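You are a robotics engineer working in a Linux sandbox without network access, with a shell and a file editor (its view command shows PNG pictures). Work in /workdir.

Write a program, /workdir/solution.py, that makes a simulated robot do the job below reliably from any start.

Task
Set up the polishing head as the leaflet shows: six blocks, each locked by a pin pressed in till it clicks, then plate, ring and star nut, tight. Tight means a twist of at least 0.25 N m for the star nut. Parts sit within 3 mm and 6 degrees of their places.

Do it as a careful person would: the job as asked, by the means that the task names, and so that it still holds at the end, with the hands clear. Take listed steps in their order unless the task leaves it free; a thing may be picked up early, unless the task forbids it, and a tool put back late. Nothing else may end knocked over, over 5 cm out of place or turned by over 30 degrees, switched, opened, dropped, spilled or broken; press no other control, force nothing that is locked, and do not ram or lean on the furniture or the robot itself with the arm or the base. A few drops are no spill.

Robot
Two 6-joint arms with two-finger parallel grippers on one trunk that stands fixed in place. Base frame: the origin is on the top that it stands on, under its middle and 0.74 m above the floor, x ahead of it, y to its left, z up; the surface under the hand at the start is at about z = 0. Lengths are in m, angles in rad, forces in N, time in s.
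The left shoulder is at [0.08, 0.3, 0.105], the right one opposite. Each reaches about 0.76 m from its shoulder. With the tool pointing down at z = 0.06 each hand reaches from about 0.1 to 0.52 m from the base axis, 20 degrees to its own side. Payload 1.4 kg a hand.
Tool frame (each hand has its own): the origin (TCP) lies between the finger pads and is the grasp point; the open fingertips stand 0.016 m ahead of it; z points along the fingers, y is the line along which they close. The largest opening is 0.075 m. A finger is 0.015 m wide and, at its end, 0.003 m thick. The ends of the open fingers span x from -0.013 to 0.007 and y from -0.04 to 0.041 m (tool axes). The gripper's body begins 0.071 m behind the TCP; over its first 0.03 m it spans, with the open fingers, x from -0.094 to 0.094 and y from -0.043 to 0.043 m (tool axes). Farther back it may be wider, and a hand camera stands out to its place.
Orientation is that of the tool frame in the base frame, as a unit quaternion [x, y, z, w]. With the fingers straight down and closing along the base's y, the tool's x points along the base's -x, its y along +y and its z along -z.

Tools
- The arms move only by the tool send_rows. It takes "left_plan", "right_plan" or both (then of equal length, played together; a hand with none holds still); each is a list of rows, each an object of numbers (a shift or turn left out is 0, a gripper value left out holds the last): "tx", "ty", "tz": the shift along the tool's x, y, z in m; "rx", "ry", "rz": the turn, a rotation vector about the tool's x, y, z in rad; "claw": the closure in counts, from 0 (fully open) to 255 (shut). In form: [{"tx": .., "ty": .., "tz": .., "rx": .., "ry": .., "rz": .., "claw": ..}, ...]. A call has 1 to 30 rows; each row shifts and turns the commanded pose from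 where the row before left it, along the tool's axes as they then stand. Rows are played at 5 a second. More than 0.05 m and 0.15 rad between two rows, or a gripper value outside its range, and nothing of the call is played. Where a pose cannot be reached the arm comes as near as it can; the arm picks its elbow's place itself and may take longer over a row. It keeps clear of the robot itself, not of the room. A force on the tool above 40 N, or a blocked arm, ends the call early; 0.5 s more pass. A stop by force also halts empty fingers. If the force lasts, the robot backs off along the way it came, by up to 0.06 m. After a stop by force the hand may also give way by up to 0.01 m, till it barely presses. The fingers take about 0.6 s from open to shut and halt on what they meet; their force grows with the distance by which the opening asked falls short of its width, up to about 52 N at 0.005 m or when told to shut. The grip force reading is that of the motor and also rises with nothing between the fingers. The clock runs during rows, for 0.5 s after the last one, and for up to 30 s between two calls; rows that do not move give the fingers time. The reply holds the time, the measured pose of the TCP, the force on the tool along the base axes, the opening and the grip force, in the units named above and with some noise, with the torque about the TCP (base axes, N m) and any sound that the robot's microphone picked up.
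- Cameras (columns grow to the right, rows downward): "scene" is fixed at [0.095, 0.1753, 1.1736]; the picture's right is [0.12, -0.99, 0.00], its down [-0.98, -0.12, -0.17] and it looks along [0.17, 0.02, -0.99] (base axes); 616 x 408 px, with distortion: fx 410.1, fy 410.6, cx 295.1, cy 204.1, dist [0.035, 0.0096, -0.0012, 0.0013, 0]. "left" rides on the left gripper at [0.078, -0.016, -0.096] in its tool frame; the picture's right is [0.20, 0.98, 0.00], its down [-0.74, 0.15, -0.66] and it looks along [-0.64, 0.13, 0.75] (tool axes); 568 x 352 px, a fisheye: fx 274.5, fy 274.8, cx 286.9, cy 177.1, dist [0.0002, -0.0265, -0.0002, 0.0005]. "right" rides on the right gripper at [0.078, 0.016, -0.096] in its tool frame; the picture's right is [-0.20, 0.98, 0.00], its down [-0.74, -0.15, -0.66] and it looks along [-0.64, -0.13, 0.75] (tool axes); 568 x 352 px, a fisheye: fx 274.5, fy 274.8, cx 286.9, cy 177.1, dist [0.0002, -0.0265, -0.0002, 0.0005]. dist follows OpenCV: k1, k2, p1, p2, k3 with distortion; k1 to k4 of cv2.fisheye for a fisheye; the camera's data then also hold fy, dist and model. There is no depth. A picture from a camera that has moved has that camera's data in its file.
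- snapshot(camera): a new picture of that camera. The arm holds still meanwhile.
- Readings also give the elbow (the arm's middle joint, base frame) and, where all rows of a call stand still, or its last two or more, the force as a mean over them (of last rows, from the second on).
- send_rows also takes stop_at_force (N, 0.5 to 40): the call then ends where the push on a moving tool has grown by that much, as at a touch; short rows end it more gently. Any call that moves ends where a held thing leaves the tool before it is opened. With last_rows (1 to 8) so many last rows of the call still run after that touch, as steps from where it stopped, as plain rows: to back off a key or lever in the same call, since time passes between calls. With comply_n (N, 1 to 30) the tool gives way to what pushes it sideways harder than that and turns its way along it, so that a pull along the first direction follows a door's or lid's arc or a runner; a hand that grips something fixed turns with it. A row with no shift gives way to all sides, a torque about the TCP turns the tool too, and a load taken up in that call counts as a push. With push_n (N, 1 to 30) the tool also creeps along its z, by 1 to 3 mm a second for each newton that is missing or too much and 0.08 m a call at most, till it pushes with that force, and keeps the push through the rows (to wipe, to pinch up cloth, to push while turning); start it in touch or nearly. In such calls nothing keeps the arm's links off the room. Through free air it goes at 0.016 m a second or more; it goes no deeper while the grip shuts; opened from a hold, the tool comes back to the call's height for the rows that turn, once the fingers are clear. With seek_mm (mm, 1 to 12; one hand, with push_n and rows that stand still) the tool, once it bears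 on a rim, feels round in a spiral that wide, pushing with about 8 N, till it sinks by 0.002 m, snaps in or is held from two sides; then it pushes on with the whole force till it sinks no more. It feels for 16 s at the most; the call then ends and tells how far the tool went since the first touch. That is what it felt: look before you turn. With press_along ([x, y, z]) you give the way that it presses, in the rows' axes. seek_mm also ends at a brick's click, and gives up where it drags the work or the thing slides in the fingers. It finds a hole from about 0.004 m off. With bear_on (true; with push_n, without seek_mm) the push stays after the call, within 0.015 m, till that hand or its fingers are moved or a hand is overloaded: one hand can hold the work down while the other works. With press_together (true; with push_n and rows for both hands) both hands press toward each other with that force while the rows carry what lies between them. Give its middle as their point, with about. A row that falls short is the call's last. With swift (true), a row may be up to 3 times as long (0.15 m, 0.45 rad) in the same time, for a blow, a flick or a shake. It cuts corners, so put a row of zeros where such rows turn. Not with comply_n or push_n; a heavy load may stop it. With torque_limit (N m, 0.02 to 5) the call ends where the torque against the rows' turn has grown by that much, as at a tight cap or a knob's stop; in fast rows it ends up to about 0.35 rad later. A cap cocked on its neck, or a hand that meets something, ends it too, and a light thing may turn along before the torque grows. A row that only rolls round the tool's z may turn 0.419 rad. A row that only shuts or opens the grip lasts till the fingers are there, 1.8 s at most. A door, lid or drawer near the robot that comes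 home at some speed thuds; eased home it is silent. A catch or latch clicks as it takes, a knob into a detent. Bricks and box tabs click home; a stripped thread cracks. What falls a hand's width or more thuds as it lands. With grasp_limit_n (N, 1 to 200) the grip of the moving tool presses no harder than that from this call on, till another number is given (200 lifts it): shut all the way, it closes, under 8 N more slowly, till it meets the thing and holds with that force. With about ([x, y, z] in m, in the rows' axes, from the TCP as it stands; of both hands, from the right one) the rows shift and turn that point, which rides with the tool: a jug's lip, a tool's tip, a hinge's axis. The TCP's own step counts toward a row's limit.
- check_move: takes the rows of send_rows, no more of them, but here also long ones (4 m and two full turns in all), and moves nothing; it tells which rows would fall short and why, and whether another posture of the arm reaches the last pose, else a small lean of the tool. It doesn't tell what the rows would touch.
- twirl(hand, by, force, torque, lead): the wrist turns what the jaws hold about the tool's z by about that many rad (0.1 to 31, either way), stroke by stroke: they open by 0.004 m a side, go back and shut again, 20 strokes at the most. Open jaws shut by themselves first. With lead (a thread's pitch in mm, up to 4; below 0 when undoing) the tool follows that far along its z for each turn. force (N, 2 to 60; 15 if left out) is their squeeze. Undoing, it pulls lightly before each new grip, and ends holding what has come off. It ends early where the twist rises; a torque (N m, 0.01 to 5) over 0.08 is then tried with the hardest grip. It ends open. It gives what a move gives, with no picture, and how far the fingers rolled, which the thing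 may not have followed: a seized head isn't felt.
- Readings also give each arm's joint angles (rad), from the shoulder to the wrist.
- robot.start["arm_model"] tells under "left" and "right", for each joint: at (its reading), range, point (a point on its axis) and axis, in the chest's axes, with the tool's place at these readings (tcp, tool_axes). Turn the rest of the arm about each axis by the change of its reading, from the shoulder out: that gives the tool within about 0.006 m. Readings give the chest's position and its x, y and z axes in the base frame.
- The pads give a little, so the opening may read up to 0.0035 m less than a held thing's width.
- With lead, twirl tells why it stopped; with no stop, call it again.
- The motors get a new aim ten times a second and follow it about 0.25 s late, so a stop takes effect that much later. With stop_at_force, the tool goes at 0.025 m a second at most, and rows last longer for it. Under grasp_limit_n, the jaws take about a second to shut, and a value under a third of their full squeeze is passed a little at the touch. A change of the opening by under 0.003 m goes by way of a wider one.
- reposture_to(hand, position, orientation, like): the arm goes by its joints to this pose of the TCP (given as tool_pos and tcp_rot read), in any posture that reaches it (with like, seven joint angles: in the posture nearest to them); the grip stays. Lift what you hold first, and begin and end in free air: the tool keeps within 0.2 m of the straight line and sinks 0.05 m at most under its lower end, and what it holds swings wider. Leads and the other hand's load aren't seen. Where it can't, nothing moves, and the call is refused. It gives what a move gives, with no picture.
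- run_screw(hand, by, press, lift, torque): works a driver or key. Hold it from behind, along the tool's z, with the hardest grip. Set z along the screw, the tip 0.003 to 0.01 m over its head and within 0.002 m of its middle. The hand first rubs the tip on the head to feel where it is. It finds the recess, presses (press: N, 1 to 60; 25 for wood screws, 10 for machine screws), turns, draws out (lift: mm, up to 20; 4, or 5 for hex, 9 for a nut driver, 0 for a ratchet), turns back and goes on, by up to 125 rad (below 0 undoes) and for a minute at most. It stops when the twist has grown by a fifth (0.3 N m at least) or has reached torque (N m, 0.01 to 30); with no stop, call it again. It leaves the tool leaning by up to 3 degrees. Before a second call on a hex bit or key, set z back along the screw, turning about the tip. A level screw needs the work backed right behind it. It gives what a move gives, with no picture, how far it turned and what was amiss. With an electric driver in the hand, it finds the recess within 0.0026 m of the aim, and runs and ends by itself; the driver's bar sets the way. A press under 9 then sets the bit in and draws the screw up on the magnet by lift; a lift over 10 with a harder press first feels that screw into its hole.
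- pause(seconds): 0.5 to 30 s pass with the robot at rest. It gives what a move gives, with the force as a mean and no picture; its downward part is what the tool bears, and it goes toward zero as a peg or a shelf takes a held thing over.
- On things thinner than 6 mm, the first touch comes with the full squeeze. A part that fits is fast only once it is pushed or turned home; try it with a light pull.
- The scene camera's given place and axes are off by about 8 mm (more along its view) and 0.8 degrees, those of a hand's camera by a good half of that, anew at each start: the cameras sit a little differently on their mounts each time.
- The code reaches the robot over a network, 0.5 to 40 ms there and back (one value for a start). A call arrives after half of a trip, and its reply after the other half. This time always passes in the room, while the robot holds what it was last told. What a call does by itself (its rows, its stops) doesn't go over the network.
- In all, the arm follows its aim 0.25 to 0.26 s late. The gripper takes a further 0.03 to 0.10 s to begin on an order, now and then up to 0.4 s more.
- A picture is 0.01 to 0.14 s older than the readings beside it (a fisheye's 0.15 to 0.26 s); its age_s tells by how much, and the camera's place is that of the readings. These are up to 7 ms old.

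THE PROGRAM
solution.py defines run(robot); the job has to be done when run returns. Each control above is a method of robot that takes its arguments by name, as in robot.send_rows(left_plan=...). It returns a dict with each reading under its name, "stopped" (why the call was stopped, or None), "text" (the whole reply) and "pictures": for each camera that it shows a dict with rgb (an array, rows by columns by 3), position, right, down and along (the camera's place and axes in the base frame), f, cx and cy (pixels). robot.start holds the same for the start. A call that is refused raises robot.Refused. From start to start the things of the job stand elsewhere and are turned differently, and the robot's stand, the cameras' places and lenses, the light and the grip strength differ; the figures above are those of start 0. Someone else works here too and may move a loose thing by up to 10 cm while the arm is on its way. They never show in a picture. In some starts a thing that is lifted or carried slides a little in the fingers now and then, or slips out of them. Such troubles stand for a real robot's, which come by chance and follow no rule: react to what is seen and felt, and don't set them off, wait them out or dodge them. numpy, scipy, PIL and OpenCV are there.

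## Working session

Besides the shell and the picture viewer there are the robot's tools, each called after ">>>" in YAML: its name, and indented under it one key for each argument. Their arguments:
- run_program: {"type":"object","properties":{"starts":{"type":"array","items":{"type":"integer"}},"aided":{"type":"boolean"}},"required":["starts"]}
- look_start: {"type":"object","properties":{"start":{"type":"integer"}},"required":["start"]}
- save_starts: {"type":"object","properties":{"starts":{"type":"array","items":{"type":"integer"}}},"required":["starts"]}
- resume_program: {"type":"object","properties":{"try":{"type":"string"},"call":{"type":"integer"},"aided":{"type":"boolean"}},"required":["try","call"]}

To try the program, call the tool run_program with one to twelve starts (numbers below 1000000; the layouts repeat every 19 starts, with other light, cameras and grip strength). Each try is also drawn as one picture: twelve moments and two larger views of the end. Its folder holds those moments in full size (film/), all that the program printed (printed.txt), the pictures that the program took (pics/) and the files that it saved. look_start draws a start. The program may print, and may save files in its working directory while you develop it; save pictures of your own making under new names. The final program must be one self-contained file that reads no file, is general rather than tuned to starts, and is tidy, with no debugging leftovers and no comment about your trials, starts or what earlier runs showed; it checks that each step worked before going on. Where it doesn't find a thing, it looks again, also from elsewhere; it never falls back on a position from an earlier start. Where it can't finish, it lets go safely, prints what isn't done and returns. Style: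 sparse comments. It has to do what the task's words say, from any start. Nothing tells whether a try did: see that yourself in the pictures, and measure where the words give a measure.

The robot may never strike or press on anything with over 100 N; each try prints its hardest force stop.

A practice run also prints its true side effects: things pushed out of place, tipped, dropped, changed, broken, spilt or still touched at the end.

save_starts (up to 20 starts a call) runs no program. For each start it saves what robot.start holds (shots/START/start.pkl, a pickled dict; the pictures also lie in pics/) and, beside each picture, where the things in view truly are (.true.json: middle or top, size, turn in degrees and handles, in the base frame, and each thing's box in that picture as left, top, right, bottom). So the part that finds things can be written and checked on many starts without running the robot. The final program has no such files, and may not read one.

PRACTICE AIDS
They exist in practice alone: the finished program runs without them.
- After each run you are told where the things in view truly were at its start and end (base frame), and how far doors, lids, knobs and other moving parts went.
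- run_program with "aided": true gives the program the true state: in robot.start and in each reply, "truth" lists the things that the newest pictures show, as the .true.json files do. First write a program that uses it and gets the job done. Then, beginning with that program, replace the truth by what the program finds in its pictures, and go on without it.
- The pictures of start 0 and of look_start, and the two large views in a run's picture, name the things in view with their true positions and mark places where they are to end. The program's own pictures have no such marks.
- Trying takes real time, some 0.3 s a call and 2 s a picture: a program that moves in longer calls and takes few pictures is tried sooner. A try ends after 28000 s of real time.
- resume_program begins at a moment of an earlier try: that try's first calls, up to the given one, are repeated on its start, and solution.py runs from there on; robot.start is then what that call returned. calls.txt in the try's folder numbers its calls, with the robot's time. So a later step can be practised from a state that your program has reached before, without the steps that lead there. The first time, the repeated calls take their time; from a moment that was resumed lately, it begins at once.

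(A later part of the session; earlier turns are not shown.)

```bash
cd /workdir && cat src/b_vision.py src/c_shapes.py src/d_estimate.py
```

```text
# ---------------------------------------------------------------- pictures

# Weights on red, green and blue that are high inside a surface of that finish and low around it.
FINISH = {
    'blue': (-1.0, 0.0, 1.0), 'steel': (1.0, 0.0, -1.0), 'red': (1.0, -0.8, -0.2), 'yellow': (0.5, 0.4, -0.9),
    'amber': (0.1, 0.8, -1.0), 'black': (-0.45, -0.45, 0.0), 'any': (0.0, 0.0, 0.0),
}


class View:
    """One picture with its lens; points are given in the camera's frame."""

    def __init__(self, picture):
        self.rgb = np.asarray(picture['rgb'], np.float32)[..., :3]
        self.h, self.w = self.rgb.shape[:2]
        U, _, V = np.linalg.svd(np.c_[picture['right'], picture['down'], picture['along']])
        self.given = frame(U @ V, picture['position'])
        self.f = np.array([picture['f'], picture.get('fy', picture['f'])], float)
        self.c = np.array([picture['cx'], picture['cy']], float)
        self.k = np.r_[np.asarray(picture.get('dist', ()), float), np.zeros(5)]
        self.fisheye = picture.get('model') == 'fisheye'

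    def project(self, X):
        k = self.k
        if self.fisheye:
            r = np.hypot(X[:, 0], X[:, 1]) + 1e-12
            t = np.arctan2(r, X[:, 2])
            u = t * t
            return X[:, :2] * (t * (1 + u * (k[0] + u * (k[1] + u * (k[2] + u * k[3])))) / r)[:, None] * self.f + self.c
        x, y = (X[:, :2] / np.maximum(X[:, 2:], 0.02)).T
        u = x * x + y * y
        g = 1 + u * (k[0] + u * (k[1] + u * k[4]))
        return np.c_[x * g + 2 * k[2] * x * y + k[3] * (u + 2 * x * x),
                     y * g + 2 * k[3] * x * y + k[2] * (u + 2 * y * y)] * self.f + self.c

    def rays(self, uv):
        uv = np.asarray(uv, float).reshape(-1, 2)
        m, k = (uv - self.c) / self.f, self.k
        if self.fisheye:
            d = np.linalg.norm(m, axis=1) + 1e-12
            t = d
            for _ in range(8):
                u = t * t
                t = d / (1 + u * (k[0] + u * (k[1] + u * (k[2] + u * k[3]))))
            return np.c_[m * (np.sin(t) / d)[:, None], np.cos(t)]
        X = np.c_[m, np.ones(len(m))]
        for _ in range(6):
            X[:, :2] += (uv - self.project(X)) / self.f
        return unit(X)

    def shows(self, X, border=4):
        uv = self.project(X)
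        inside = (uv > border).all(1) & (uv < [self.w - 1 - border, self.h - 1 - border]).all(1)
        return inside & (unit(X)[:, 2] > 0.5)

    def colours(self, uv):
        flat = uv.reshape(-1, uv.shape[-2], 2).astype(np.float32)
        out = cv2.remap(self.rgb, flat[..., 0], flat[..., 1], cv2.INTER_CUBIC, borderMode=cv2.BORDER_REPLICATE)
        return out.reshape(uv.shape[:-1] + (3,))

    def find_edges(self, uv, normal, weights, reach):
        """Offset along each normal to where the weighted colour falls most steeply, and that fall."""
        s = np.arange(-reach - 1.5, reach + 1.51, 0.5)
        along = np.c_[-normal[:, 1], normal[:, 0]][:, None]
        at = uv[:, None] + s[None, :, None] * normal[:, None]
        profile = sum(self.colours(at + k * along) for k in (-1, 0, 1)) / 3
        change, s = profile[:, :-3] - profile[:, 3:], (s[:-3] + s[3:]) / 2
        fall = np.where(weights.any(1)[:, None], np.einsum('ijk,ik->ij', change, weights), np.linalg.norm(change, axis=2))
        a, b, c = fall[:, :-2], fall[:, 1:-1], fall[:, 2:]
        merit = b * ((b >= a) & (b > c)) * np.exp(-0.5 * (s[1:-1] / (reach + 0.5)) ** 2)
        k, i = np.arange(len(uv)), merit.argmax(1)
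        a, b, c = a[k, i], b[k, i], c[k, i]
        return s[i + 1] + np.clip(0.25 * (a - c) / np.minimum(a - 2 * b + c, -1e-6), -0.25, 0.25), b * (merit[k, i] > 0)


class Piece:
    """A convex solid. Its outline is matched where it lies at or above the height `above`."""

    def __init__(self, points, finish=None, above=-1.0, hole=False):
        self.points, self.finish, self.above, self.hole = np.asarray(points, float), finish, above, hole
        self.planes = np.unique(ConvexHull(self.points).equations.round(7), axis=0)
        self.low, self.high = self.points.min(0)[:, None], self.points.max(0)[:, None]
        self.centre = (self.low + self.high)[:, 0] / 2
        self.radius = np.linalg.norm(self.points - self.centre, axis=1).max()

    def outline(self, eye, spacing):
        """Points on the outline seen from the eye, with their tangents and outward directions."""
        n = self.planes[np.argmax(self.planes[:, :3] @ eye + self.planes[:, 3]), :3]
        d = self.points - eye
        a = unit(np.cross(n, [0.36, 0.48, 0.8]))
        flat = d / np.maximum(-d @ n, 1e-4)[:, None] @ np.c_[a, np.cross(n, a)]
        i = cv2.convexHull(((flat - flat.mean(0)) * 1000).astype(np.float32), returnPoints=False)[:, 0]
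        j = np.roll(i, -1)
        arc = np.linalg.norm(unit(d[j]) - unit(d[i]), axis=1) + 1e-9
        ends = np.cumsum(arc)
        s = np.arange(spacing / 2, ends[-1], spacing)
        k = np.searchsorted(ends, s)
        left = (ends[k] - s) / arc[k]
        out = unit(np.cross(d[i], d[j]))
        out *= -np.sign(out @ (self.points.mean(0) - eye))[:, None]
        corners = ends[(out * np.roll(out, -1, 0)).sum(1) < 0.75]
        smooth = (abs(wrap(s[:, None] - corners, ends[-1])) > 0.006).all(1)
        X = self.points[i[k]] * left[:, None] + self.points[j[k]] * (1 - left[:, None])
        keep = smooth & (X[:, 2] >= self.above - 1e-6)
        self.last = (i[k][keep], j[k][keep], left[keep])  #DEV
        return X[keep], unit(self.points[j[k]] - self.points[i[k]])[keep], out[k][keep]

    def entry(self, eye, directions):
        """Distance from the eye at which each ray enters the solid, infinite for a miss."""
        to = self.centre - eye
        along = directions @ to
        near = np.flatnonzero((to @ to - along ** 2 < self.radius ** 2) & (along > -self.radius))
        t = np.full(len(directions), np.inf)
        if len(near):
            slope = directions[near] @ self.planes[:, :3].T
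            hit = -(self.planes[:, :3] @ eye + self.planes[:, 3]) / np.where(abs(slope) < 1e-9, 1e-9, slope)
            enter = np.where(slope < 0, hit, 0).max(1)
            t[near] = np.where(enter < np.where(slope >= 0, hit, np.inf).min(1), enter, np.inf)
        return t

    def gap(self, X):
        """Lower bound of the distance from points to the solid, negative inside."""
        return (X @ self.planes[:, :3].T + self.planes[:, 3]).max(1)


def placed(pieces, T):
    return [(piece, T) for piece in pieces]


def edge_samples(view, T, pieces, scene, spacing=3.0, clearance=2.5):
    """Outline points of the pieces at pose T that are in view and hidden by nothing in the scene."""
    eye = inv(T)[:3, 3]
    shown = [piece for piece in pieces if piece.finish and not (piece.hole and eye[2] < piece.centre[2] + 0.02)]
    parts = [piece.outline(eye, spacing / view.f[0]) for piece in shown]
    X, tangent, out = (np.vstack(column) for column in zip(*parts))
    owner = np.concatenate([np.full(len(part[0]), k) for k, part in enumerate(parts)])
    Y = apply(T, X)
    ok = view.shows(Y)
    index = np.flatnonzero(ok)
    X, Y, tangent, out, owner = X[ok], Y[ok], tangent[ok] @ T[:3, :3].T, out[ok] @ T[:3, :3].T, owner[ok]
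    n, depth = len(X), np.linalg.norm(Y, axis=1)
    rays = np.vstack([unit(unit(Y) + k * clearance / view.f[0] * out) for k in (-1, 1)])
    finish = np.array([piece.finish for piece in shown])[owner]
    hole = np.array([piece.hole for piece in shown])[owner]
    ok = np.ones(n, bool)
    for piece, P in placed(pieces, T) + scene:
        if piece.hole:
            continue
        t = piece.entry(inv(P)[:3, 3], rays @ P[:3, :3])
        other = owner != (shown.index(piece) if P is T and piece in shown else -1)
        front = np.minimum(t[:n], t[n:]) < depth * (1 - 0.02 * hole) - 2.5 * MM
        blends = (finish == piece.finish) | ((finish == 'steel') & (piece.finish != 'blue'))
        ok &= ~(other & (front | (blends & np.isfinite(t[n:]) & ~hole)))
    Y, tangent, out = Y[ok], tangent[ok], out[ok]
    uv = view.project(Y)
    step = unit(view.project(Y + 1e-4 * tangent) - uv)
    normal = np.c_[-step[:, 1], step[:, 0]]
    normal *= np.sign((normal * (view.project(Y + 1e-4 * out) - uv)).sum(1))[:, None]
    return SimpleNamespace(X=X[ok], uv=uv, normal=normal, tangent=tangent, out=out, finish=finish[ok], hole=hole[ok],
                           index=index[ok], shown=shown)


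def match_edges(view, samples, reach, least=7.0):
    """Model points that found an edge, and the planes through the camera on which these edges lie."""
    if len(samples.X) == 0:
        return np.zeros(0, bool), np.zeros((0, 3))
    weights = np.array([FINISH[name] for name in samples.finish])
    offset, fall = view.find_edges(samples.uv, samples.normal, weights, reach)
    planes = unit(np.cross(view.rays(samples.uv + offset[:, None] * samples.normal), samples.tangent))
    planes *= np.sign((planes * samples.out).sum(1))[:, None]
    return fall > least, planes


def fit_pose(view, pieces, T0, spread, scene=(), reaches=(6, 3, 2), start=None):
    """Pose in the camera's frame that lays the outlines on the picture's edges.

    spread: what the guess T0 may be off by, as six deviations or a covariance in the thing's own frame."""
    spread = np.asarray(spread, float)
    W = np.diag(spread ** -2.0) if spread.ndim == 1 else np.linalg.inv(spread)
    T = T0 if start is None else start
    for reach in reaches:
        samples = edge_samples(view, T, pieces, list(scene), 3.0 if reach < 8 else 5.0)
        found, planes = match_edges(view, samples, reach)
        if found.sum() < 8:
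            return SimpleNamespace(T=T0, share=0.0, count=0, seen=len(found), info=np.zeros((6, 6)), strain=0.0)
        X, planes, scale = samples.X[found], planes[found], max(0.45, reach / 3.5)
        for step in range(5):
            Y = apply(T, X)
            gain = view.f[0] / np.linalg.norm(Y, axis=1)
            r = (planes * Y).sum(1) * gain
            local = planes @ T[:3, :3]
            J = np.c_[local, np.cross(X, local)] * gain[:, None]
            soft = scale * (2 if step < 2 else 1)
            w = 0.25 / scale ** 2 / (1 + (r / soft) ** 2) ** 1.5
            info = J.T @ (J * w[:, None])
            T = T @ twist(-np.linalg.solve(info + W, J.T @ (w * r) + W @ untwist(inv(T0) @ T)))
    good = abs(r) < 0.9
    off = untwist(inv(T0) @ T)
    return SimpleNamespace(T=T, share=good.sum() / len(found), count=int(good.sum()), seen=len(found), info=info,
                           strain=float(np.sqrt(off @ W @ off)), samples=samples, found=found, planes=planes, r=r)


# ---------------------------------------------------------------- shapes (given in mm)

DISC_TOP, DISC_RADIUS, SLOT_RADIUS, SOCKET_RADIUS = 31.5 * MM, 143 * MM, 82 * MM, 129.74 * MM
SOCKET_TOP, STUD_TOP, PEG_LENGTH = 11.26 * MM, 47.3 * MM, 9.07 * MM
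HOLDER_HALF, PIN_IN_HOLDER = np.array([75, 46]) * MM, 4.7 * MM


def turned(profile, sides=32, at=(0, 0)):
    a = np.arange(sides) * 2 * np.pi / sides
    return np.vstack([np.c_[at[0] + r * np.cos(a), at[1] + r * np.sin(a), np.full(sides, z)] for r, z in profile]) * MM


def wedge(x0, w0, x1, w1, z0, z1):
    return np.array([[x, s * w, z] for x, w in ((x0, w0), (x1, w1)) for s in (-1, 1) for z in (z0, z1)]) * MM


def bore(radius, z, at=(0, 0)):
    return Piece(turned([(radius, z - 0.01), (radius, z)], 24, at), 'black', hole=True)


def head_pieces():
    pieces = [Piece(turned([(143, -10), (143, 0)], 120), 'blue', 0),
              Piece(turned([(43.33, 0), (43.33, 7.41)], 60), 'steel', 7.41 * MM),
              Piece(turned([(5.9, 0), (5.9, 47.3)], 12))]
    for k in range(6):
        A = upright([0, 0, 0], k * np.pi / 3)
        at = 129.74 * A[:2, 0]
        pieces += [Piece(turned([(9.02, 0), (9.02, 11.26)], 32, at), 'steel', SOCKET_TOP), bore(4.0, 11.26, at)]
        for side in (-1, 1):
            rail = [[x, side * y + w, z] for x, y in ((52.17, 21.18), (117.88, 27.23)) for w in (-1.78, 1.78) for z in (0, 8.76)]
            pieces.append(Piece(apply(A, np.array(rail) * MM), 'steel', 8.76 * MM))
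    return pieces


def nut_pieces():
    lobes = [Piece(turned([(5.9, 0), (5.9, 15.2), (5.2, 15.9)], 20, 15 * rz(k * np.pi / 3)[:2, 0]), 'black') for k in range(6)]
    return [Piece(turned([(16.05, 0), (16.05, 16)], 48), 'black'), bore(6.27, 16)] + lobes


SHAPES = {
    'head': head_pieces(),
    'block': [Piece(wedge(-38, 17.78, 38, 24.67, 0, 10.24), 'black'), Piece(wedge(-27.7, 18.1, 27.7, 21.1, 10.24, 57.25), 'red')],
    'pin': [Piece(turned([(3.5, 0), (3.5, 9.07)], 12)), Piece(turned([(13.5, 9.07), (13.5, 11.67), (8.93, 14)]), 'yellow'),
            Piece(turned([(8.93, 14), (8.9, 30.7), (8.06, 32.66), (6.1, 33.5)]), 'yellow')],
    'plate': [Piece(turned([(51, 0), (51, 3.5)], 64), 'any'), Piece(turned([(18, 3.5), (18, 16)])), bore(6.45, 16)],
    'ring': [Piece(turned([(19.8, 0), (19.8, 10.9)], 48), 'amber'), bore(6.2, 10.9)],
    'nut': nut_pieces(),
    'holder': [Piece(wedge(-75, 46, 75, 46, 0, 14), 'black')],
}

# One finger, level by level from its tip: z, back edge, inner face and outer face. Its front edge is straight.
FINGER = [(13.4, -3.5, -0.65, 1.95), (6.5, -12.1, -0.25, 3.3), (-3.8, -22.2, 0.35, 4.3), (-41, -55.4, 2.5, 19.75), (-71, -94, 2.5, 32)]


def finger_levels(width, side):
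    return np.array([[[x, side * (width / MM / 2 + y), z] for x, y in
                      ((6.3 + z / 64, inner), (6.3 + z / 64, outer), (back, 0.4 * inner + 0.6 * outer), (back, inner))]
                     for z, back, inner, outer in FINGER]) * MM


@functools.cache
def finger_pieces(width):
    pieces = [Piece(wedge(-94, 60, 8, 60, -101, -60))]
    for side in (-1, 1):
        levels = finger_levels(width, side)
        pieces += [Piece(np.vstack(levels[k:k + 2]), 'black', -39 * MM) for k in range(len(levels) - 1)]
    return pieces


def box_points(low, high, spacing):
    axes = [np.linspace(a, b, int((b - a) / spacing) + 2) for a, b in zip(low, high)]
    X = np.array(list(itertools.product(*axes)))
    return X[((X == low) | (X == high)).any(1)] * MM


@functools.cache
def hand_points(hand, width):
    """Points all over the fingers, the gripper's body, its camera and the wrist, in the tool's frame."""
    points = [box_points((-94, -45, -101), (8, 45, -65), 18), box_points((-80, -36, -260), (-8, 36, -101), 40),
              box_points((60, -17, -130), (96, 17, -78), 16) - [0, 16 * MM * SIDE[hand], 0]]
    for side in (-1, 1):
        levels = finger_levels(width, side)
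        levels[0, :, 2] = 15 * MM
        for low, high in zip(levels, levels[1:]):
            for share in np.linspace(0, 1, int((low[0, 2] - high[0, 2]) / (5 * MM)) + 1, endpoint=False):
                ring = low + share * (high - low)
                points.append(np.linspace(ring[1], ring[2], int((ring[1, 0] - ring[2, 0]) / (10 * MM)) + 2))
                points.append(ring[[0, 3]])
    return np.vstack(points)


@functools.cache
def load_points(kind):
    points = []
    for piece in SHAPES[kind]:
        corners = piece.points[::1 if len(piece.points) < 10 else 3]
        pairs = itertools.combinations(corners, 2) if len(corners) == 8 else []
        points += [corners] + [np.linspace(a, b, 8) for a, b in pairs]
    return np.vstack(points)
# ---------------------------------------------------------------- what is known, and how well

def spread(sideways, height, lean, yaw):
    """Six deviations of a pose from mm and degrees."""
    return np.array([sideways * MM, sideways * MM, height * MM, lean * DEG, lean * DEG, yaw * DEG])


class Estimate:
    """One Kalman filter over the errors of the arms, the cameras and the things."""

    def __init__(self):
        self.P, self.nodes = np.zeros((0, 0)), []

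    def add(self, node, deviations):
        node.estimate, node.span = self, slice(len(self.P), len(self.P) + len(deviations))
        self.P = np.pad(self.P, (0, len(deviations)))
        self.nodes.append(node)
        self.loosen(node.span, deviations)

    def loosen(self, span, deviations, keep=1.0):
        """Keeps that share of these errors and adds new ones."""
        self.P[span] *= keep
        self.P[:, span] *= keep
        self.P[span, span] += np.diag(np.square(deviations))

    def update(self, H, info, pull, certain=True):
        PH = self.P @ H.T
        gain = PH @ np.linalg.inv(np.eye(len(H)) + info @ H @ PH)
        step = gain @ pull
        if certain:
            self.P -= gain @ info @ PH.T
            self.P = (self.P + self.P.T) / 2
        for node in self.nodes:
            node.nudge(step[node.span])


class Body:
    """Something whose pose is estimated, lying on the table or riding on a parent."""

    def __init__(self, estimate, T, deviations, parent=None, kind=None):
        self.T, self.parent, self.kind = T, parent, kind
        estimate.add(self, deviations)

    @property
    def pose(self):
        return self.T if self.parent is None else self.parent.pose @ self.T

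    @property
    def pieces(self):
        return finger_pieces(round(self.parent.width, 4)) if self.kind == 'fingers' else SHAPES[self.kind]

    def carried(self):
        if self.parent is None:
            return np.zeros((6, len(self.estimate.P)))
        return adjoint(inv(self.T)) @ self.parent.jacobian()

    def jacobian(self):
        J = self.carried()
        J[:, self.span] += np.eye(6)
        return J

    def nudge(self, step):
        self.T = self.T @ twist(step)

    def loosen(self, deviations):
        self.estimate.loosen(self.span, deviations)

    def put(self, T, deviations, parent=None):
        self.T, self.parent = T, parent
        self.estimate.loosen(self.span, deviations, keep=0.0)

    def attach(self, parent):
        pose, J, A = self.pose, self.jacobian(), np.eye(len(self.estimate.P))
        self.T, self.parent = pose if parent is None else inv(parent.pose) @ pose, parent
        A[self.span] = J - self.carried()
        self.estimate.P = A @ self.estimate.P @ A.T
```

```bash
cd /workdir && cat src/f_scene.py src/h_find.py dev/harness.py dev/x20.py dev/plansim.py dev/n1.py dev/n2.py dev/ed.py
```

```text
# ---------------------------------------------------------------- keeping track of the things

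ON_TABLE = {'head': spread(10, 1, 0.15, 6), 'block': spread(10, 0.3, 0.2, 12), 'pin': spread(10, 0.3, 0.5, 0),
            'plate': spread(10, 0.3, 0.2, 0), 'ring': spread(10, 0.3, 0.2, 0), 'nut': spread(10, 0.3, 0.2, 15),
            'holder': spread(12, 0.3, 0.2, 10)}
EDGE_BIAS = 0.15


@functools.cache
def box_of(kind):
    return np.min([piece.low for piece in SHAPES[kind]], 0), np.max([piece.high for piece in SHAPES[kind]], 0)


@functools.cache
def bounds(kind):
    centre = np.mean(box_of(kind), 0)[:, 0]
    return centre, max(np.linalg.norm(piece.points - centre, axis=1).max() for piece in SHAPES[kind])


class Scene:
    def __init__(self, robot):
        self.robot, self.estimate = robot, Estimate()
        self.arms = {hand: Arm(robot, self.estimate, hand) for hand in SIDE}
        self.things, self.head, self.lost = [], None, []
        self.probe = Body(self.estimate, np.eye(4), np.zeros(6))

    def add(self, kind, T):
        thing = Body(self.estimate, T, ON_TABLE[kind], kind=kind)
        thing.place = None
        self.things.append(thing)
        if kind == 'head':
            self.head = thing
        for pin in self.loose('pin'):
            foot = self.footing('pin', pin.T[:3, 3])
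            if abs(pin.T[2, 3] - foot) > 2 * MM:
                pin.put(upright([*pin.T[:2, 3], foot]), ON_TABLE['pin'])
        return thing

    def forget(self, thing):
        print(f'A {thing.kind} is no longer where it was.')
        self.things.remove(thing)
        self.lost.append(thing.pose[:3, 3])

    def loose(self, kind=None):
        return [thing for thing in self.things if thing.parent is None and thing is not self.head and kind in (None, thing.kind)]

    def lacks(self, kind):
        return sum(thing.kind == kind for thing in self.things) < WANTED[kind]

    def footing(self, kind, place):
        """How high over the table a thing stands there: a pin may be in its holder."""
        held = any((abs(apply(inv(holder.T), place)[:2]) < HOLDER_HALF).all() for holder in self.loose('holder'))
        return PIN_IN_HOLDER if kind == 'pin' and held else 0.0

    def in_front(self, camera, thing, Z):
        """Pieces of other things that may hide this one or lie right behind it."""
        back, pieces = inv(camera.pose), []
        centre, radius = bounds(thing.kind) if thing.kind in SHAPES else (np.zeros(3), 0.0)
        centre = apply(Z, centre)
        for other in self.things if radius else []:
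            P = back @ other.pose
            middle, size = bounds(other.kind)
            middle = apply(P, middle)
            angle = np.arccos(np.clip(unit(middle) @ unit(centre), -1, 1))
            if other is not thing and angle < 1.3 * (size / np.linalg.norm(middle) + radius / np.linalg.norm(centre)):
                pieces += placed(other.pieces, P)
        if camera.parent and radius:
            pieces += placed(camera.parent.fingers.pieces, inv(camera.T))
        return pieces

    def fit(self, view, camera, thing, start=None):
        """Fits a thing's outline near where it is expected, or near a start pose in the camera's frame."""
        Z = inv(camera.pose) @ thing.pose
        H = thing.jacobian() - adjoint(inv(Z)) @ camera.jacobian()
        S = H @ self.estimate.P @ H.T + np.diag(spread(0.1, 0.1, 0.05, 0.05) ** 2)
        radius = bounds(thing.kind)[1] if thing.kind in SHAPES else 0.04
        scale = view.f[0] / np.linalg.norm(Z[:3, 3])
        blur = scale * np.sqrt(np.trace(S[:3, :3]) + radius ** 2 * np.trace(S[3:, 3:]) / 2)
        reach = np.clip(1.5 * blur, 3.5, max(3.5, min(0.55 * radius * scale, 36))) if start is None else 5
        reaches = [int(r + 0.5) for r in np.geomspace(reach, 2, int(np.log(reach / 2) / 0.45) + 2)]
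        pieces, others = thing.pieces, self.in_front(camera, thing, Z if start is None else start)
        if thing.kind == 'head' and reach > 13:
            start = fit_pose(view, pieces[:2], Z, S, others, [r for r in reaches if r > 9], start).T
            reaches = [12, 8, 5, 3, 2]
        fit = fit_pose(view, pieces, Z, S, others, reaches, start)
        ray = unit(inv(Z)[:3, 3])
        noise = np.diag(spread(0.1, 0.1, 0.1, 0.1) ** 2 * (25 if thing.kind == 'fingers' else 1))
        noise[:3, :3] += (EDGE_BIAS / scale) ** 2 * (np.eye(3) + np.outer(ray, ray) * (view.f[0] / scale / radius) ** 2)
        soften = np.linalg.inv(np.eye(6) + fit.info @ noise)
        fit.update = H, soften @ fit.info, soften @ (fit.info + np.linalg.inv(S)) @ untwist(inv(Z) @ fit.T)
        fit.moved = np.linalg.norm(rotvec(Z[:3, :3].T @ fit.T[:3, :3])) > 2 * DEG and thing.kind == 'head'
        fit.good = fit.count >= 14 and fit.share > (0.45 if thing.kind == 'head' else 0.6) and fit.strain < 6
        fit.gone = fit.seen >= 14 and (fit.share < 0.45 or fit.strain >= 6)
        return fit

    def measure(self, view, camera, thing, start=None):
        fit = self.fit(view, camera, thing, start)
        if fit.good and fit.moved:
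            self.estimate.update(*fit.update, certain=False)
            fit = self.fit(view, camera, thing)
        if fit.good:
            self.estimate.update(*fit.update)
        return fit

    def picture(self, name):
        return View(self.robot.snapshot(camera=name)['pictures'][name])

    def look(self, arm, view=None):
        """Takes a picture with the hand's camera and refits all that it shows; returns each thing's fit."""
        view = view or self.picture(arm.hand)
        if arm.width > 0.05 and not arm.held and np.trace(self.estimate.P[arm.camera.span, arm.camera.span][:3, :3]) > MM ** 2:
            self.measure(view, arm.camera, arm.fingers)
        if self.head:
            self.head.loosen(spread(0.1, 0, 0, 0.05))
        if arm.held:
            arm.held.loosen(spread(0.3, 0.3, 0.5, 0.5))
        back, fits = inv(arm.camera.pose), {}
        for thing in sorted(self.things, key=lambda t: (t is not self.head, np.linalg.norm(apply(back, t.pose[:3, 3])))):
            centre, radius = bounds(thing.kind)
            centre = apply(back @ thing.pose, centre)
            if np.linalg.norm(centre) < min(0.6, 22 * radius) and unit(centre)[2] > 0.55 - radius / np.linalg.norm(centre):
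                fits[thing] = self.measure(view, arm.camera, thing)
        if arm.held and fits[arm.held].seen >= 20 and not fits[arm.held].good:
            fits[arm.held] = self.refit_held(view, arm)
        return fits

    def refit_held(self, view, arm):
        """Looks for a thing that has slid or swung in the fingers."""
        thing, starts = arm.held, []
        thing.loosen(spread(3, 3, 6, 6))
        for swing, slide in itertools.product((0, -10, 10, -22, 22), (0, 5, 11)):
            starts.append(inv(arm.camera.T) @ frame(ry(swing * DEG), PAD + slide * MM * UP) @ shift(*-PAD) @ thing.T)
        fit = max((self.fit(view, arm.camera, thing, start) for start in starts), key=lambda fit: fit.good * fit.count)
        if fit.good:
            self.estimate.update(*fit.update, certain=False)
        return self.measure(view, arm.camera, thing)

    def clearance(self, points, skip=(), far=0.03):
        """Least distance from these points to the things, up to `far`."""
        least, points = far, np.ascontiguousarray(points.T)
        low, high = points.min(1), points.max(1)
        for thing in self.things:
            T, (centre, radius) = thing.pose, bounds(thing.kind)
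            centre = apply(T, centre)
            if thing in skip or np.maximum(low - centre, centre - high).max() > radius + least:
                continue
            X = T[:3, :3].T @ (points - T[:3, 3:])
            corners = box_of(thing.kind)
            X = X[:, ((X > corners[0] - least) & (X < corners[1] + least)).all(0)]
            for piece in thing.pieces if X.size else []:
                near = X[:, ((X > piece.low - least) & (X < piece.high + least)).all(0)]
                if near.size and not piece.hole:
                    least = min(least, piece.gap(near.T).min())
        return least
# ---------------------------------------------------------------- finding the things

WANTED = {'head': 1, 'holder': 1, 'block': 6, 'pin': 6, 'plate': 1, 'ring': 1, 'nut': 1}
# Height and radius of the patch that each kind shows from above (mm), and the turns to try (degrees).
PATCH = {'head': (31, 143, range(0, 60, 10)), 'holder': (14, 78, range(0, 180, 20)), 'block': (38, 32, range(0, 360, 30)),
         'pin': (18, 15, [0]), 'plate': (3, 51, [0]), 'ring': (8, 21, [0]), 'nut': (11, 21, (0, 20, 40))}
LEAST_EDGES = {'head': 100, 'holder': 30, 'block': 36, 'pin': 15, 'plate': 25, 'ring': 15, 'nut': 17}
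CELL = 2.5 * MM


def tinted(view, kind):
    """Which pixels have the colour of that kind, judged against the table's."""
    rgb = cv2.GaussianBlur(view.rgb, (0, 0), 0.8)
    plain = rgb[rgb.min(2) > 0.7 * rgb.max(2)]
    level = plain.sum(1)
    r, g, b = np.moveaxis(rgb / np.median(plain[level > 0.6 * np.percentile(level, 85)], 0), 2, 0)
    if kind == 'head':
        return b > 1.45 * r + 0.03
    if kind == 'block':
        return (r > 1.45 * g) & (g < 1.5 * b) & (r > 0.25)
    if kind == 'holder':
        return (r > 1.12 * b) & (g > b) & (g < 1.7 * b) & (r < 1.35 * g) & (g < 0.75)
    if kind == 'nut':
        return (g < 0.55) & (r < 1.25 * b) & (b < 1.6 * r)
    return (g > 1.8 * b) & (r > g) & (r > 0.2)


def unexplained(scene, view, camera):
    """The pixels that show neither the fingers nor a part that is known."""
    mask, back = np.ones((view.h, view.w), np.uint8), inv(camera.pose)
    for thing in [camera.parent.fingers] + [thing for thing in scene.things if thing.kind not in ('head', 'holder')]:
        for piece in thing.pieces:
            X = apply(back @ thing.pose, piece.points)
            if (unit(X)[:, 2] > 0.1).all():
                cv2.fillConvexPoly(mask, cv2.convexHull(view.project(X).round().astype(np.int32)), 0)
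    return cv2.erode(mask, np.ones((3, 3), np.uint8)) > 0


def hints(scene, view, camera, kind):
    """Places on the table at which the picture suggests a thing of that kind, the likeliest first."""
    height, radius = PATCH[kind][0] * MM, PATCH[kind][1] * MM
    eye = camera.pose[:3, 3]
    steps = np.arange(-0.42, 0.42, CELL)
    x, y = np.meshgrid(eye[0] + steps, eye[1] + steps)
    X = apply(inv(camera.pose), np.stack([x, y, np.full_like(x, height)], -1).reshape(-1, 3))
    uv = np.where(view.shows(X, 0)[:, None], view.project(X), -9).reshape(x.shape + (2,)).astype(np.float32)

    def flat(image):
        return cv2.remap(image.astype(np.float32), uv[..., 0], uv[..., 1], cv2.INTER_LINEAR)

    def mean(image, kernel, weights=1.0):
        return cv2.filter2D(image, -1, (weights * kernel / kernel.sum()).astype(np.float32), borderType=cv2.BORDER_CONSTANT)

    free, n = unexplained(scene, view, camera), int(1.7 * radius / CELL)
    offset = (np.arange(-n, n + 1) + 1j * np.arange(-n, n + 1)[:, None]) * CELL / radius
    if kind == 'plate':
        grey = cv2.GaussianBlur(np.log(flat(view.rgb.sum(2)) + 30), (0, 0), 1.0)
        slope = cv2.Sobel(grey, -1, 1, 0) + 1j * cv2.Sobel(grey, -1, 0, 1)
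        slope = slope ** 2 / (abs(slope) ** 2 + 0.1 ** 2) * (cv2.erode(flat(free), np.ones((5, 5))) > 0.9)
        rim, outward = abs(abs(offset) - 1) < 0.05, np.exp(2j * np.angle(offset))
        score = mean(slope.real.copy(), rim, outward.real) + mean(slope.imag.copy(), rim, outward.imag)
    else:
        patch = flat(tinted(view, kind) & free)
        score = mean(patch, abs(offset) < 1) - 0.7 * mean(patch, abs(abs(offset) - 1.5) < 0.2)
    from_arm = np.hypot(x - 0.06, abs(y) - 0.3)
    score[(from_arm < 0.06) | (from_arm > 0.7) | (np.hypot(x, y) < 0.065) | (x < -0.05)] = 0
    if kind != 'head':
        score[np.hypot(x - scene.head.T[0, 3], y - scene.head.T[1, 3]) < DISC_RADIUS] = 0
    for _ in range(WANTED[kind] + 4):
        k = np.unravel_index(score.argmax(), score.shape)
        if score[k] < 0.35:
            return
        yield np.array([x[k], y[k], DISC_TOP * (kind == 'head')])
        score[np.hypot(x - x[k], y - y[k]) < 1.2 * radius] = 0


def recognise(scene, view, camera, kind, place):
    """The pose in the camera's frame of a thing of that kind near a place, if its outline is there."""
    probe, fits = scene.probe, []
    probe.kind = kind
    for turn in PATCH[kind][2]:
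        probe.put(upright(place + scene.footing(kind, place) * UP, turn * DEG), ON_TABLE[kind] + spread(0, 1.5, 0.5, 0))
        fits.append(scene.fit(view, camera, probe))
    fit = max(fits, key=lambda fit: fit.good * fit.count * fit.share)
    scene.tried = fit  #DEV
    if fit.good and fit.count >= LEAST_EDGES[kind] and fit.share > {'head': 0.55, 'holder': 0.7}.get(kind, 0.77):
        return fit.T


def search(scene, view, camera, kind):
    """Adds to the scene the missing things of that kind that the picture shows."""
    for place in hints(scene, view, camera, kind) if scene.lacks(kind) else []:
        Z = recognise(scene, view, camera, kind, place)
        if Z is not None:
            T = camera.pose @ Z
            if all(apart(T, thing.pose) > 0.02 for thing in scene.things if thing.kind != 'holder' and kind != 'holder'):
                thing = scene.add(kind, upright([T[0, 3], T[1, 3], place[2]], yaw_of(T)))
                thing.loosen(spread(30, 0, 0, 0))
                scene.measure(view, camera, thing, Z)
                print('   found', kind, thing.pose[:3, 3], round(yaw_of(thing.pose) / DEG), round(scene.tried.share, 2), scene.tried.count)  #DEV
        if not scene.lacks(kind):
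            return


def review(scene, arm):
    """Takes a picture, strikes off the loose things that are gone and adds those that it newly shows."""
    view = scene.picture(arm.hand)
    fits = scene.look(arm, view)
    for thing in scene.loose():
        if thing in fits and fits[thing].gone:
            scene.forget(thing)
    for kind in WANTED:
        if kind == 'head' or scene.head:
            search(scene, view, arm.camera, kind)
    return fits
# ================================================================ development harness (not part of the final program)
import time, pickle, os, io, sys, traceback
np.set_printoptions(precision=2, suppress=True, linewidth=170)
class Logged:
    def __init__(s, robot, n=0):
        s._r = robot; s.start = robot.start; s.Refused = robot.Refused; s.n = n; s.log = [('start', {}, robot.start)]; s.t = robot.start.get('t', 0); s.truth = robot.start.get('truth'); s.wait = 0
    def __getattr__(s, name):
        def f(**kw):
            s.n += 1; t0 = time.time()
            try: r = getattr(s._r, name)(**kw)
            except s.Refused as e:
                s.log.append((name, kw, {'refused': str(e)})); print('REFUSED', name, e); raise
            s.wait += time.time() - t0
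            q = dict(r); q['pictures'] = {c: {**p, 'rgb': cv2.imencode('.png', np.asarray(p['rgb']))[1]} for c, p in (r.get('pictures') or {}).items()}
            s.log.append((name, kw, q)); s.t = r.get('t', s.t)
            if r.get('truth'): s.truth = r['truth']
            extra = [l for l in r['text'].split('\n') if not l.startswith(('left_', 'right_', 'chest', 't:', 'left joints allow', 'right joints allow', 'every row', 'truth'))]
            if extra and name not in ('snapshot', 'check_move'): print(f'  [{s.n}] {name}:', ' | '.join(extra)[:400])
            return r
        return f
class P_(pickle.Pickler):
    def persistent_id(s, o):
        if isinstance(o, Logged): return 'robot'
        if isinstance(o, type) and globals().get(o.__name__) is o and o.__name__ not in ('SimpleNamespace', 'Rotation', 'ConvexHull'): return 'c:' + o.__name__
def checkpoint(robot, state, tag=''):
    with open(f'state_{robot.n}.pkl', 'wb') as f: P_(f).dump(state)
    print(f'CHECKPOINT {robot.n} {tag} t={robot.t}')
def restore(robot, path):
    class U(pickle.Unpickler):
        def persistent_load(s, k): return robot if k == 'robot' else globals()[k[2:]]
    out = U(open(path, 'rb')).load(); hs = out[0] if isinstance(out, tuple) else out
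    for a in hs.scene.arms.values():
        if not hasattr(a, 'aim'): a.aim = fk(a.command, a.hand)
        if not hasattr(a, 'drag'): a.drag = np.zeros((2, 6))
    return out
NAMES = {'polishing head': 'head', 'abrasive block': 'block', 'lock pin': 'pin', 'clamp plate': 'plate', 'water ring': 'ring', 'star nut': 'nut'}
def true_things(truth):
    return [(NAMES[t['name']], upright([*t['centre'][:2], t['foot_top_z'][0] + (DISC_TOP if t['name'] == 'polishing head' else 0)], t['yaw'] * DEG), t) for t in truth if t['name'] in NAMES]
def vec(x): return np.r_[x[:3] / MM, x[3:] / DEG].round(1)
def sketch(view, fits, name):
    s = 2; im = cv2.resize((255 * (view.rgb[..., ::-1] / 255) ** .8).astype(np.uint8), None, fx=s, fy=s, interpolation=cv2.INTER_CUBIC)
    for f in fits:
        if not hasattr(f, 'samples'): continue
        good = np.zeros(len(f.found), bool); good[np.flatnonzero(f.found)[abs(f.r) < .9]] = True
        for u, g in zip(view.project(apply(f.T, f.samples.X)), good): cv2.circle(im, tuple(((u + .5) * s - .5).round().astype(int).tolist()), 1, ((0, 255, 0) if f.good else (0, 255, 255)) if g else (255, 0, 255), -1)
    cv2.imwrite(name, im, [cv2.IMWRITE_JPEG_QUALITY, 88])
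_look = Scene.look
def look_(self, arm, view=None, *a, **k):
    view = view or self.picture(arm.hand); t0 = time.process_time()
    fits = _look(self, arm, view, *a, **k); sketch(view, fits.values(), f'fit_{self.robot.n:04d}.jpg')
    print(f'  [{self.robot.n}] look {arm.hand} {time.process_time() - t0:.1f}s', ' '.join(f"{t.kind[:2]}{self.things.index(t)}:{f.share:.2f}/{f.strain:.0f}{'' if f.good else '!'}" for t, f in fits.items() if f.seen > 10))
    return fits
Scene.look = look_
_print = print
def print(*a, **k):
    with open('notes.txt', 'a') as f: _print(*a, **k, file=f)
    if not QUIET or str(a[0]).startswith(('END', 'Traceback', 'Not done', 'Done', 'Trouble')): _print(*a, **k)
QUIET = False; LAST_STAGE = 99
def run(robot):
    robot = Logged(robot, RESUME[1] if RESUME else 0); t0 = time.time()
    try: main(robot)
    except Exception: print(traceback.format_exc())
    finally:
        pickle.dump(robot.log, open('log.pkl', 'wb')); print(f'END calls {robot.n} sim {robot.t} real {time.time() - t0:.0f} waiting {robot.wait:.0f}')
def main(robot):
    (restore(robot, RESUME[0]) if RESUME else Job(robot)).run()
QUIET = True
from lib import *
class Rb: pass
RESUME=None; exec(open('harness.py').read()); print=_print
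LAY=pickle.load(open('lay2.pkl','rb'))
rng=np.random.default_rng(int(os.environ.get('SEED',0)))
for i in map(int,sys.argv[1:]):
    rb=Rb(); rb.start=pickle.load(open(f'../shots/{i}/start.pkl','rb'))
    sc=Scene(rb); pl=Planner(sc)
    for a in sc.arms.values(): a.errors[:6]=rng.normal(size=6)*1.5*DEG
    for kind,T,t in true_things(LAY[i]): sc.add(kind,T)
    for t in LAY[i]:
        if 'holder' in t['name']: sc.add('holder',upright([*t['centre'][:2],0],t['yaw']*DEG))
    t0=time.time(); out=[]
    for kind in ('block','pin','plate','ring','nut'):
        for step in range(14):
            if not any(t.kind==kind and t.place is None for t in sc.things): break
            m=pl.next_move(kind)
            if m is None: out.append(f'**{kind} STUCK**'); break
            tilt=round(np.degrees(lean_of(m.grip.T@frame(DOWN,[0,0,0]))))
            if m.spot is not None: m.thing.put(m.spot,ON_TABLE[kind]); out.append(f'{kind[:2]}{m.arm.hand[0].upper()}{tilt}>relay({m.spot[0,3]:.2f},{m.spot[1,3]:.2f})')
            else:
                f=pl.fitting(m.arm,m.thing,m.place,m.grip.T,m.grip.width)
                m.thing.put(places(kind)[m.place],ON_TABLE[kind],sc.head); m.thing.place=m.place; out.append(f'{kind[:2]}{m.arm.hand[0].upper()}{tilt}:{f.cost:.1f}/{f.gap*1000:.0f}')
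    print(i,f'{time.time()-t0:.0f}s',*out,flush=True)
import sys,re,glob
import numpy as np
np.set_printoptions(precision=1,suppress=True,linewidth=200)
def attempts(run,kind):
    for d in sorted(glob.glob(f'/workdir/runs/{run}_start*'),key=lambda d:int(d.split('start')[1])):
        mv=None; cur=None; out=[]; n=0
        for l in open(d+'/notes.txt'):
            w=l.split()
            if not w: continue
            m=re.match(r'\s*\[(\d+)\]',l)
            if m: n=int(m.group(1))
            if w[0]=='MOVE': mv=l; cur=None
            if mv and mv.split()[1]==kind:
                if w[0] in('hover',) or (kind=='block' and w[0]=='seen') or (kind=='nut' and w[0]=='settled'): cur=dict(s=d.split('start')[1],mv=mv.strip(),ok=False,n=n); out.append(cur)
                if cur is not None and l.startswith('     ') and '[' in l and w[0] not in('turn','nut'):
                    k=w[0]+('2' if w[0] in cur else ''); cur[k]=np.array(l[l.index('[')+1:l.index(']')].split(),float)
                if cur is not None and w[0]=='seated': cur['ok']=True; cur['seated']=l.strip()
                if cur is not None and w[0]=='Trouble:': cur['tr']=l.strip()
        yield from out
if __name__=='__main__':
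    A=list(attempts(sys.argv[1],sys.argv[2])); print(len(A),'attempts',sum(a['ok'] for a in A),'ok')
    for a in A:
        if not a['ok'] or len(sys.argv)>3:
            m=a['mv'].split(']')[1].split()
            print(a['s'],a['n'],'OK' if a['ok'] else '--',m[0][0],m[1],'t'+m[3],*[f"{k[:4]} {' '.join('%.1f'%x for x in a[k][:3])}|" for k in ('seen','settled','down','slid','upright','seen2','flat','turned','pulled','lowered','pressed2') if k in a],a.get('tr','')[9:30])
from k1 import *
def trace(run,hand,a,b):
    log=rawlog(run); cmd=None; q0=None
    for n,(name,kw,r) in enumerate(log):
        if 'left_tool_pos' not in r: continue
        q=qof(r,hand)
        if name=='reposture_to' and kw['hand']==hand: cmd=frame(Rotation.from_quat(kw['orientation']).as_matrix(),kw['position'])
        if name=='send_rows' and hand+'_plan' in kw:
            c0=ik(cmd,hand)
            for row in kw[hand+'_plan']: cmd=cmd@twist(np.array([row.get(k,0) for k in ('tx','ty','tz','rx','ry','rz')]))
            if a<=n<=b:
                c=ik(cmd,hand); print(n,len(kw[hand+'_plan']),'dcmd',(c-c0)/DEG,'dq',(q-q0)/DEG,'lag',(c-q)/DEG,'dtip',((fk(q,hand)-fk(q0,hand))[:3,3]/MM).round(1))
        q0=q
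        if n==b: print('q',q/DEG,fk(q,hand)[:3,3],'yaw',yaw_of(fk(q,hand)@frame(DOWN,[0,0,0]))/DEG)
if __name__=='__main__':
    np.set_printoptions(precision=2,suppress=True,linewidth=220,formatter={'float':lambda x:'%5.2f'%x})
    trace(sys.argv[1],sys.argv[2],int(sys.argv[3]),int(sys.argv[4]))
def sub(f, a, b):
    s = open(f).read(); assert s.count(a) == 1, (f, a, s.count(a)); open(f, 'w').write(s.replace(a, b))
def cut(f, a, b, new):
    s = open(f).read(); i = s.index(a); j = s.index(b, i) if b else len(s); open(f, 'w').write(s[:i] + new + s[j:])
```

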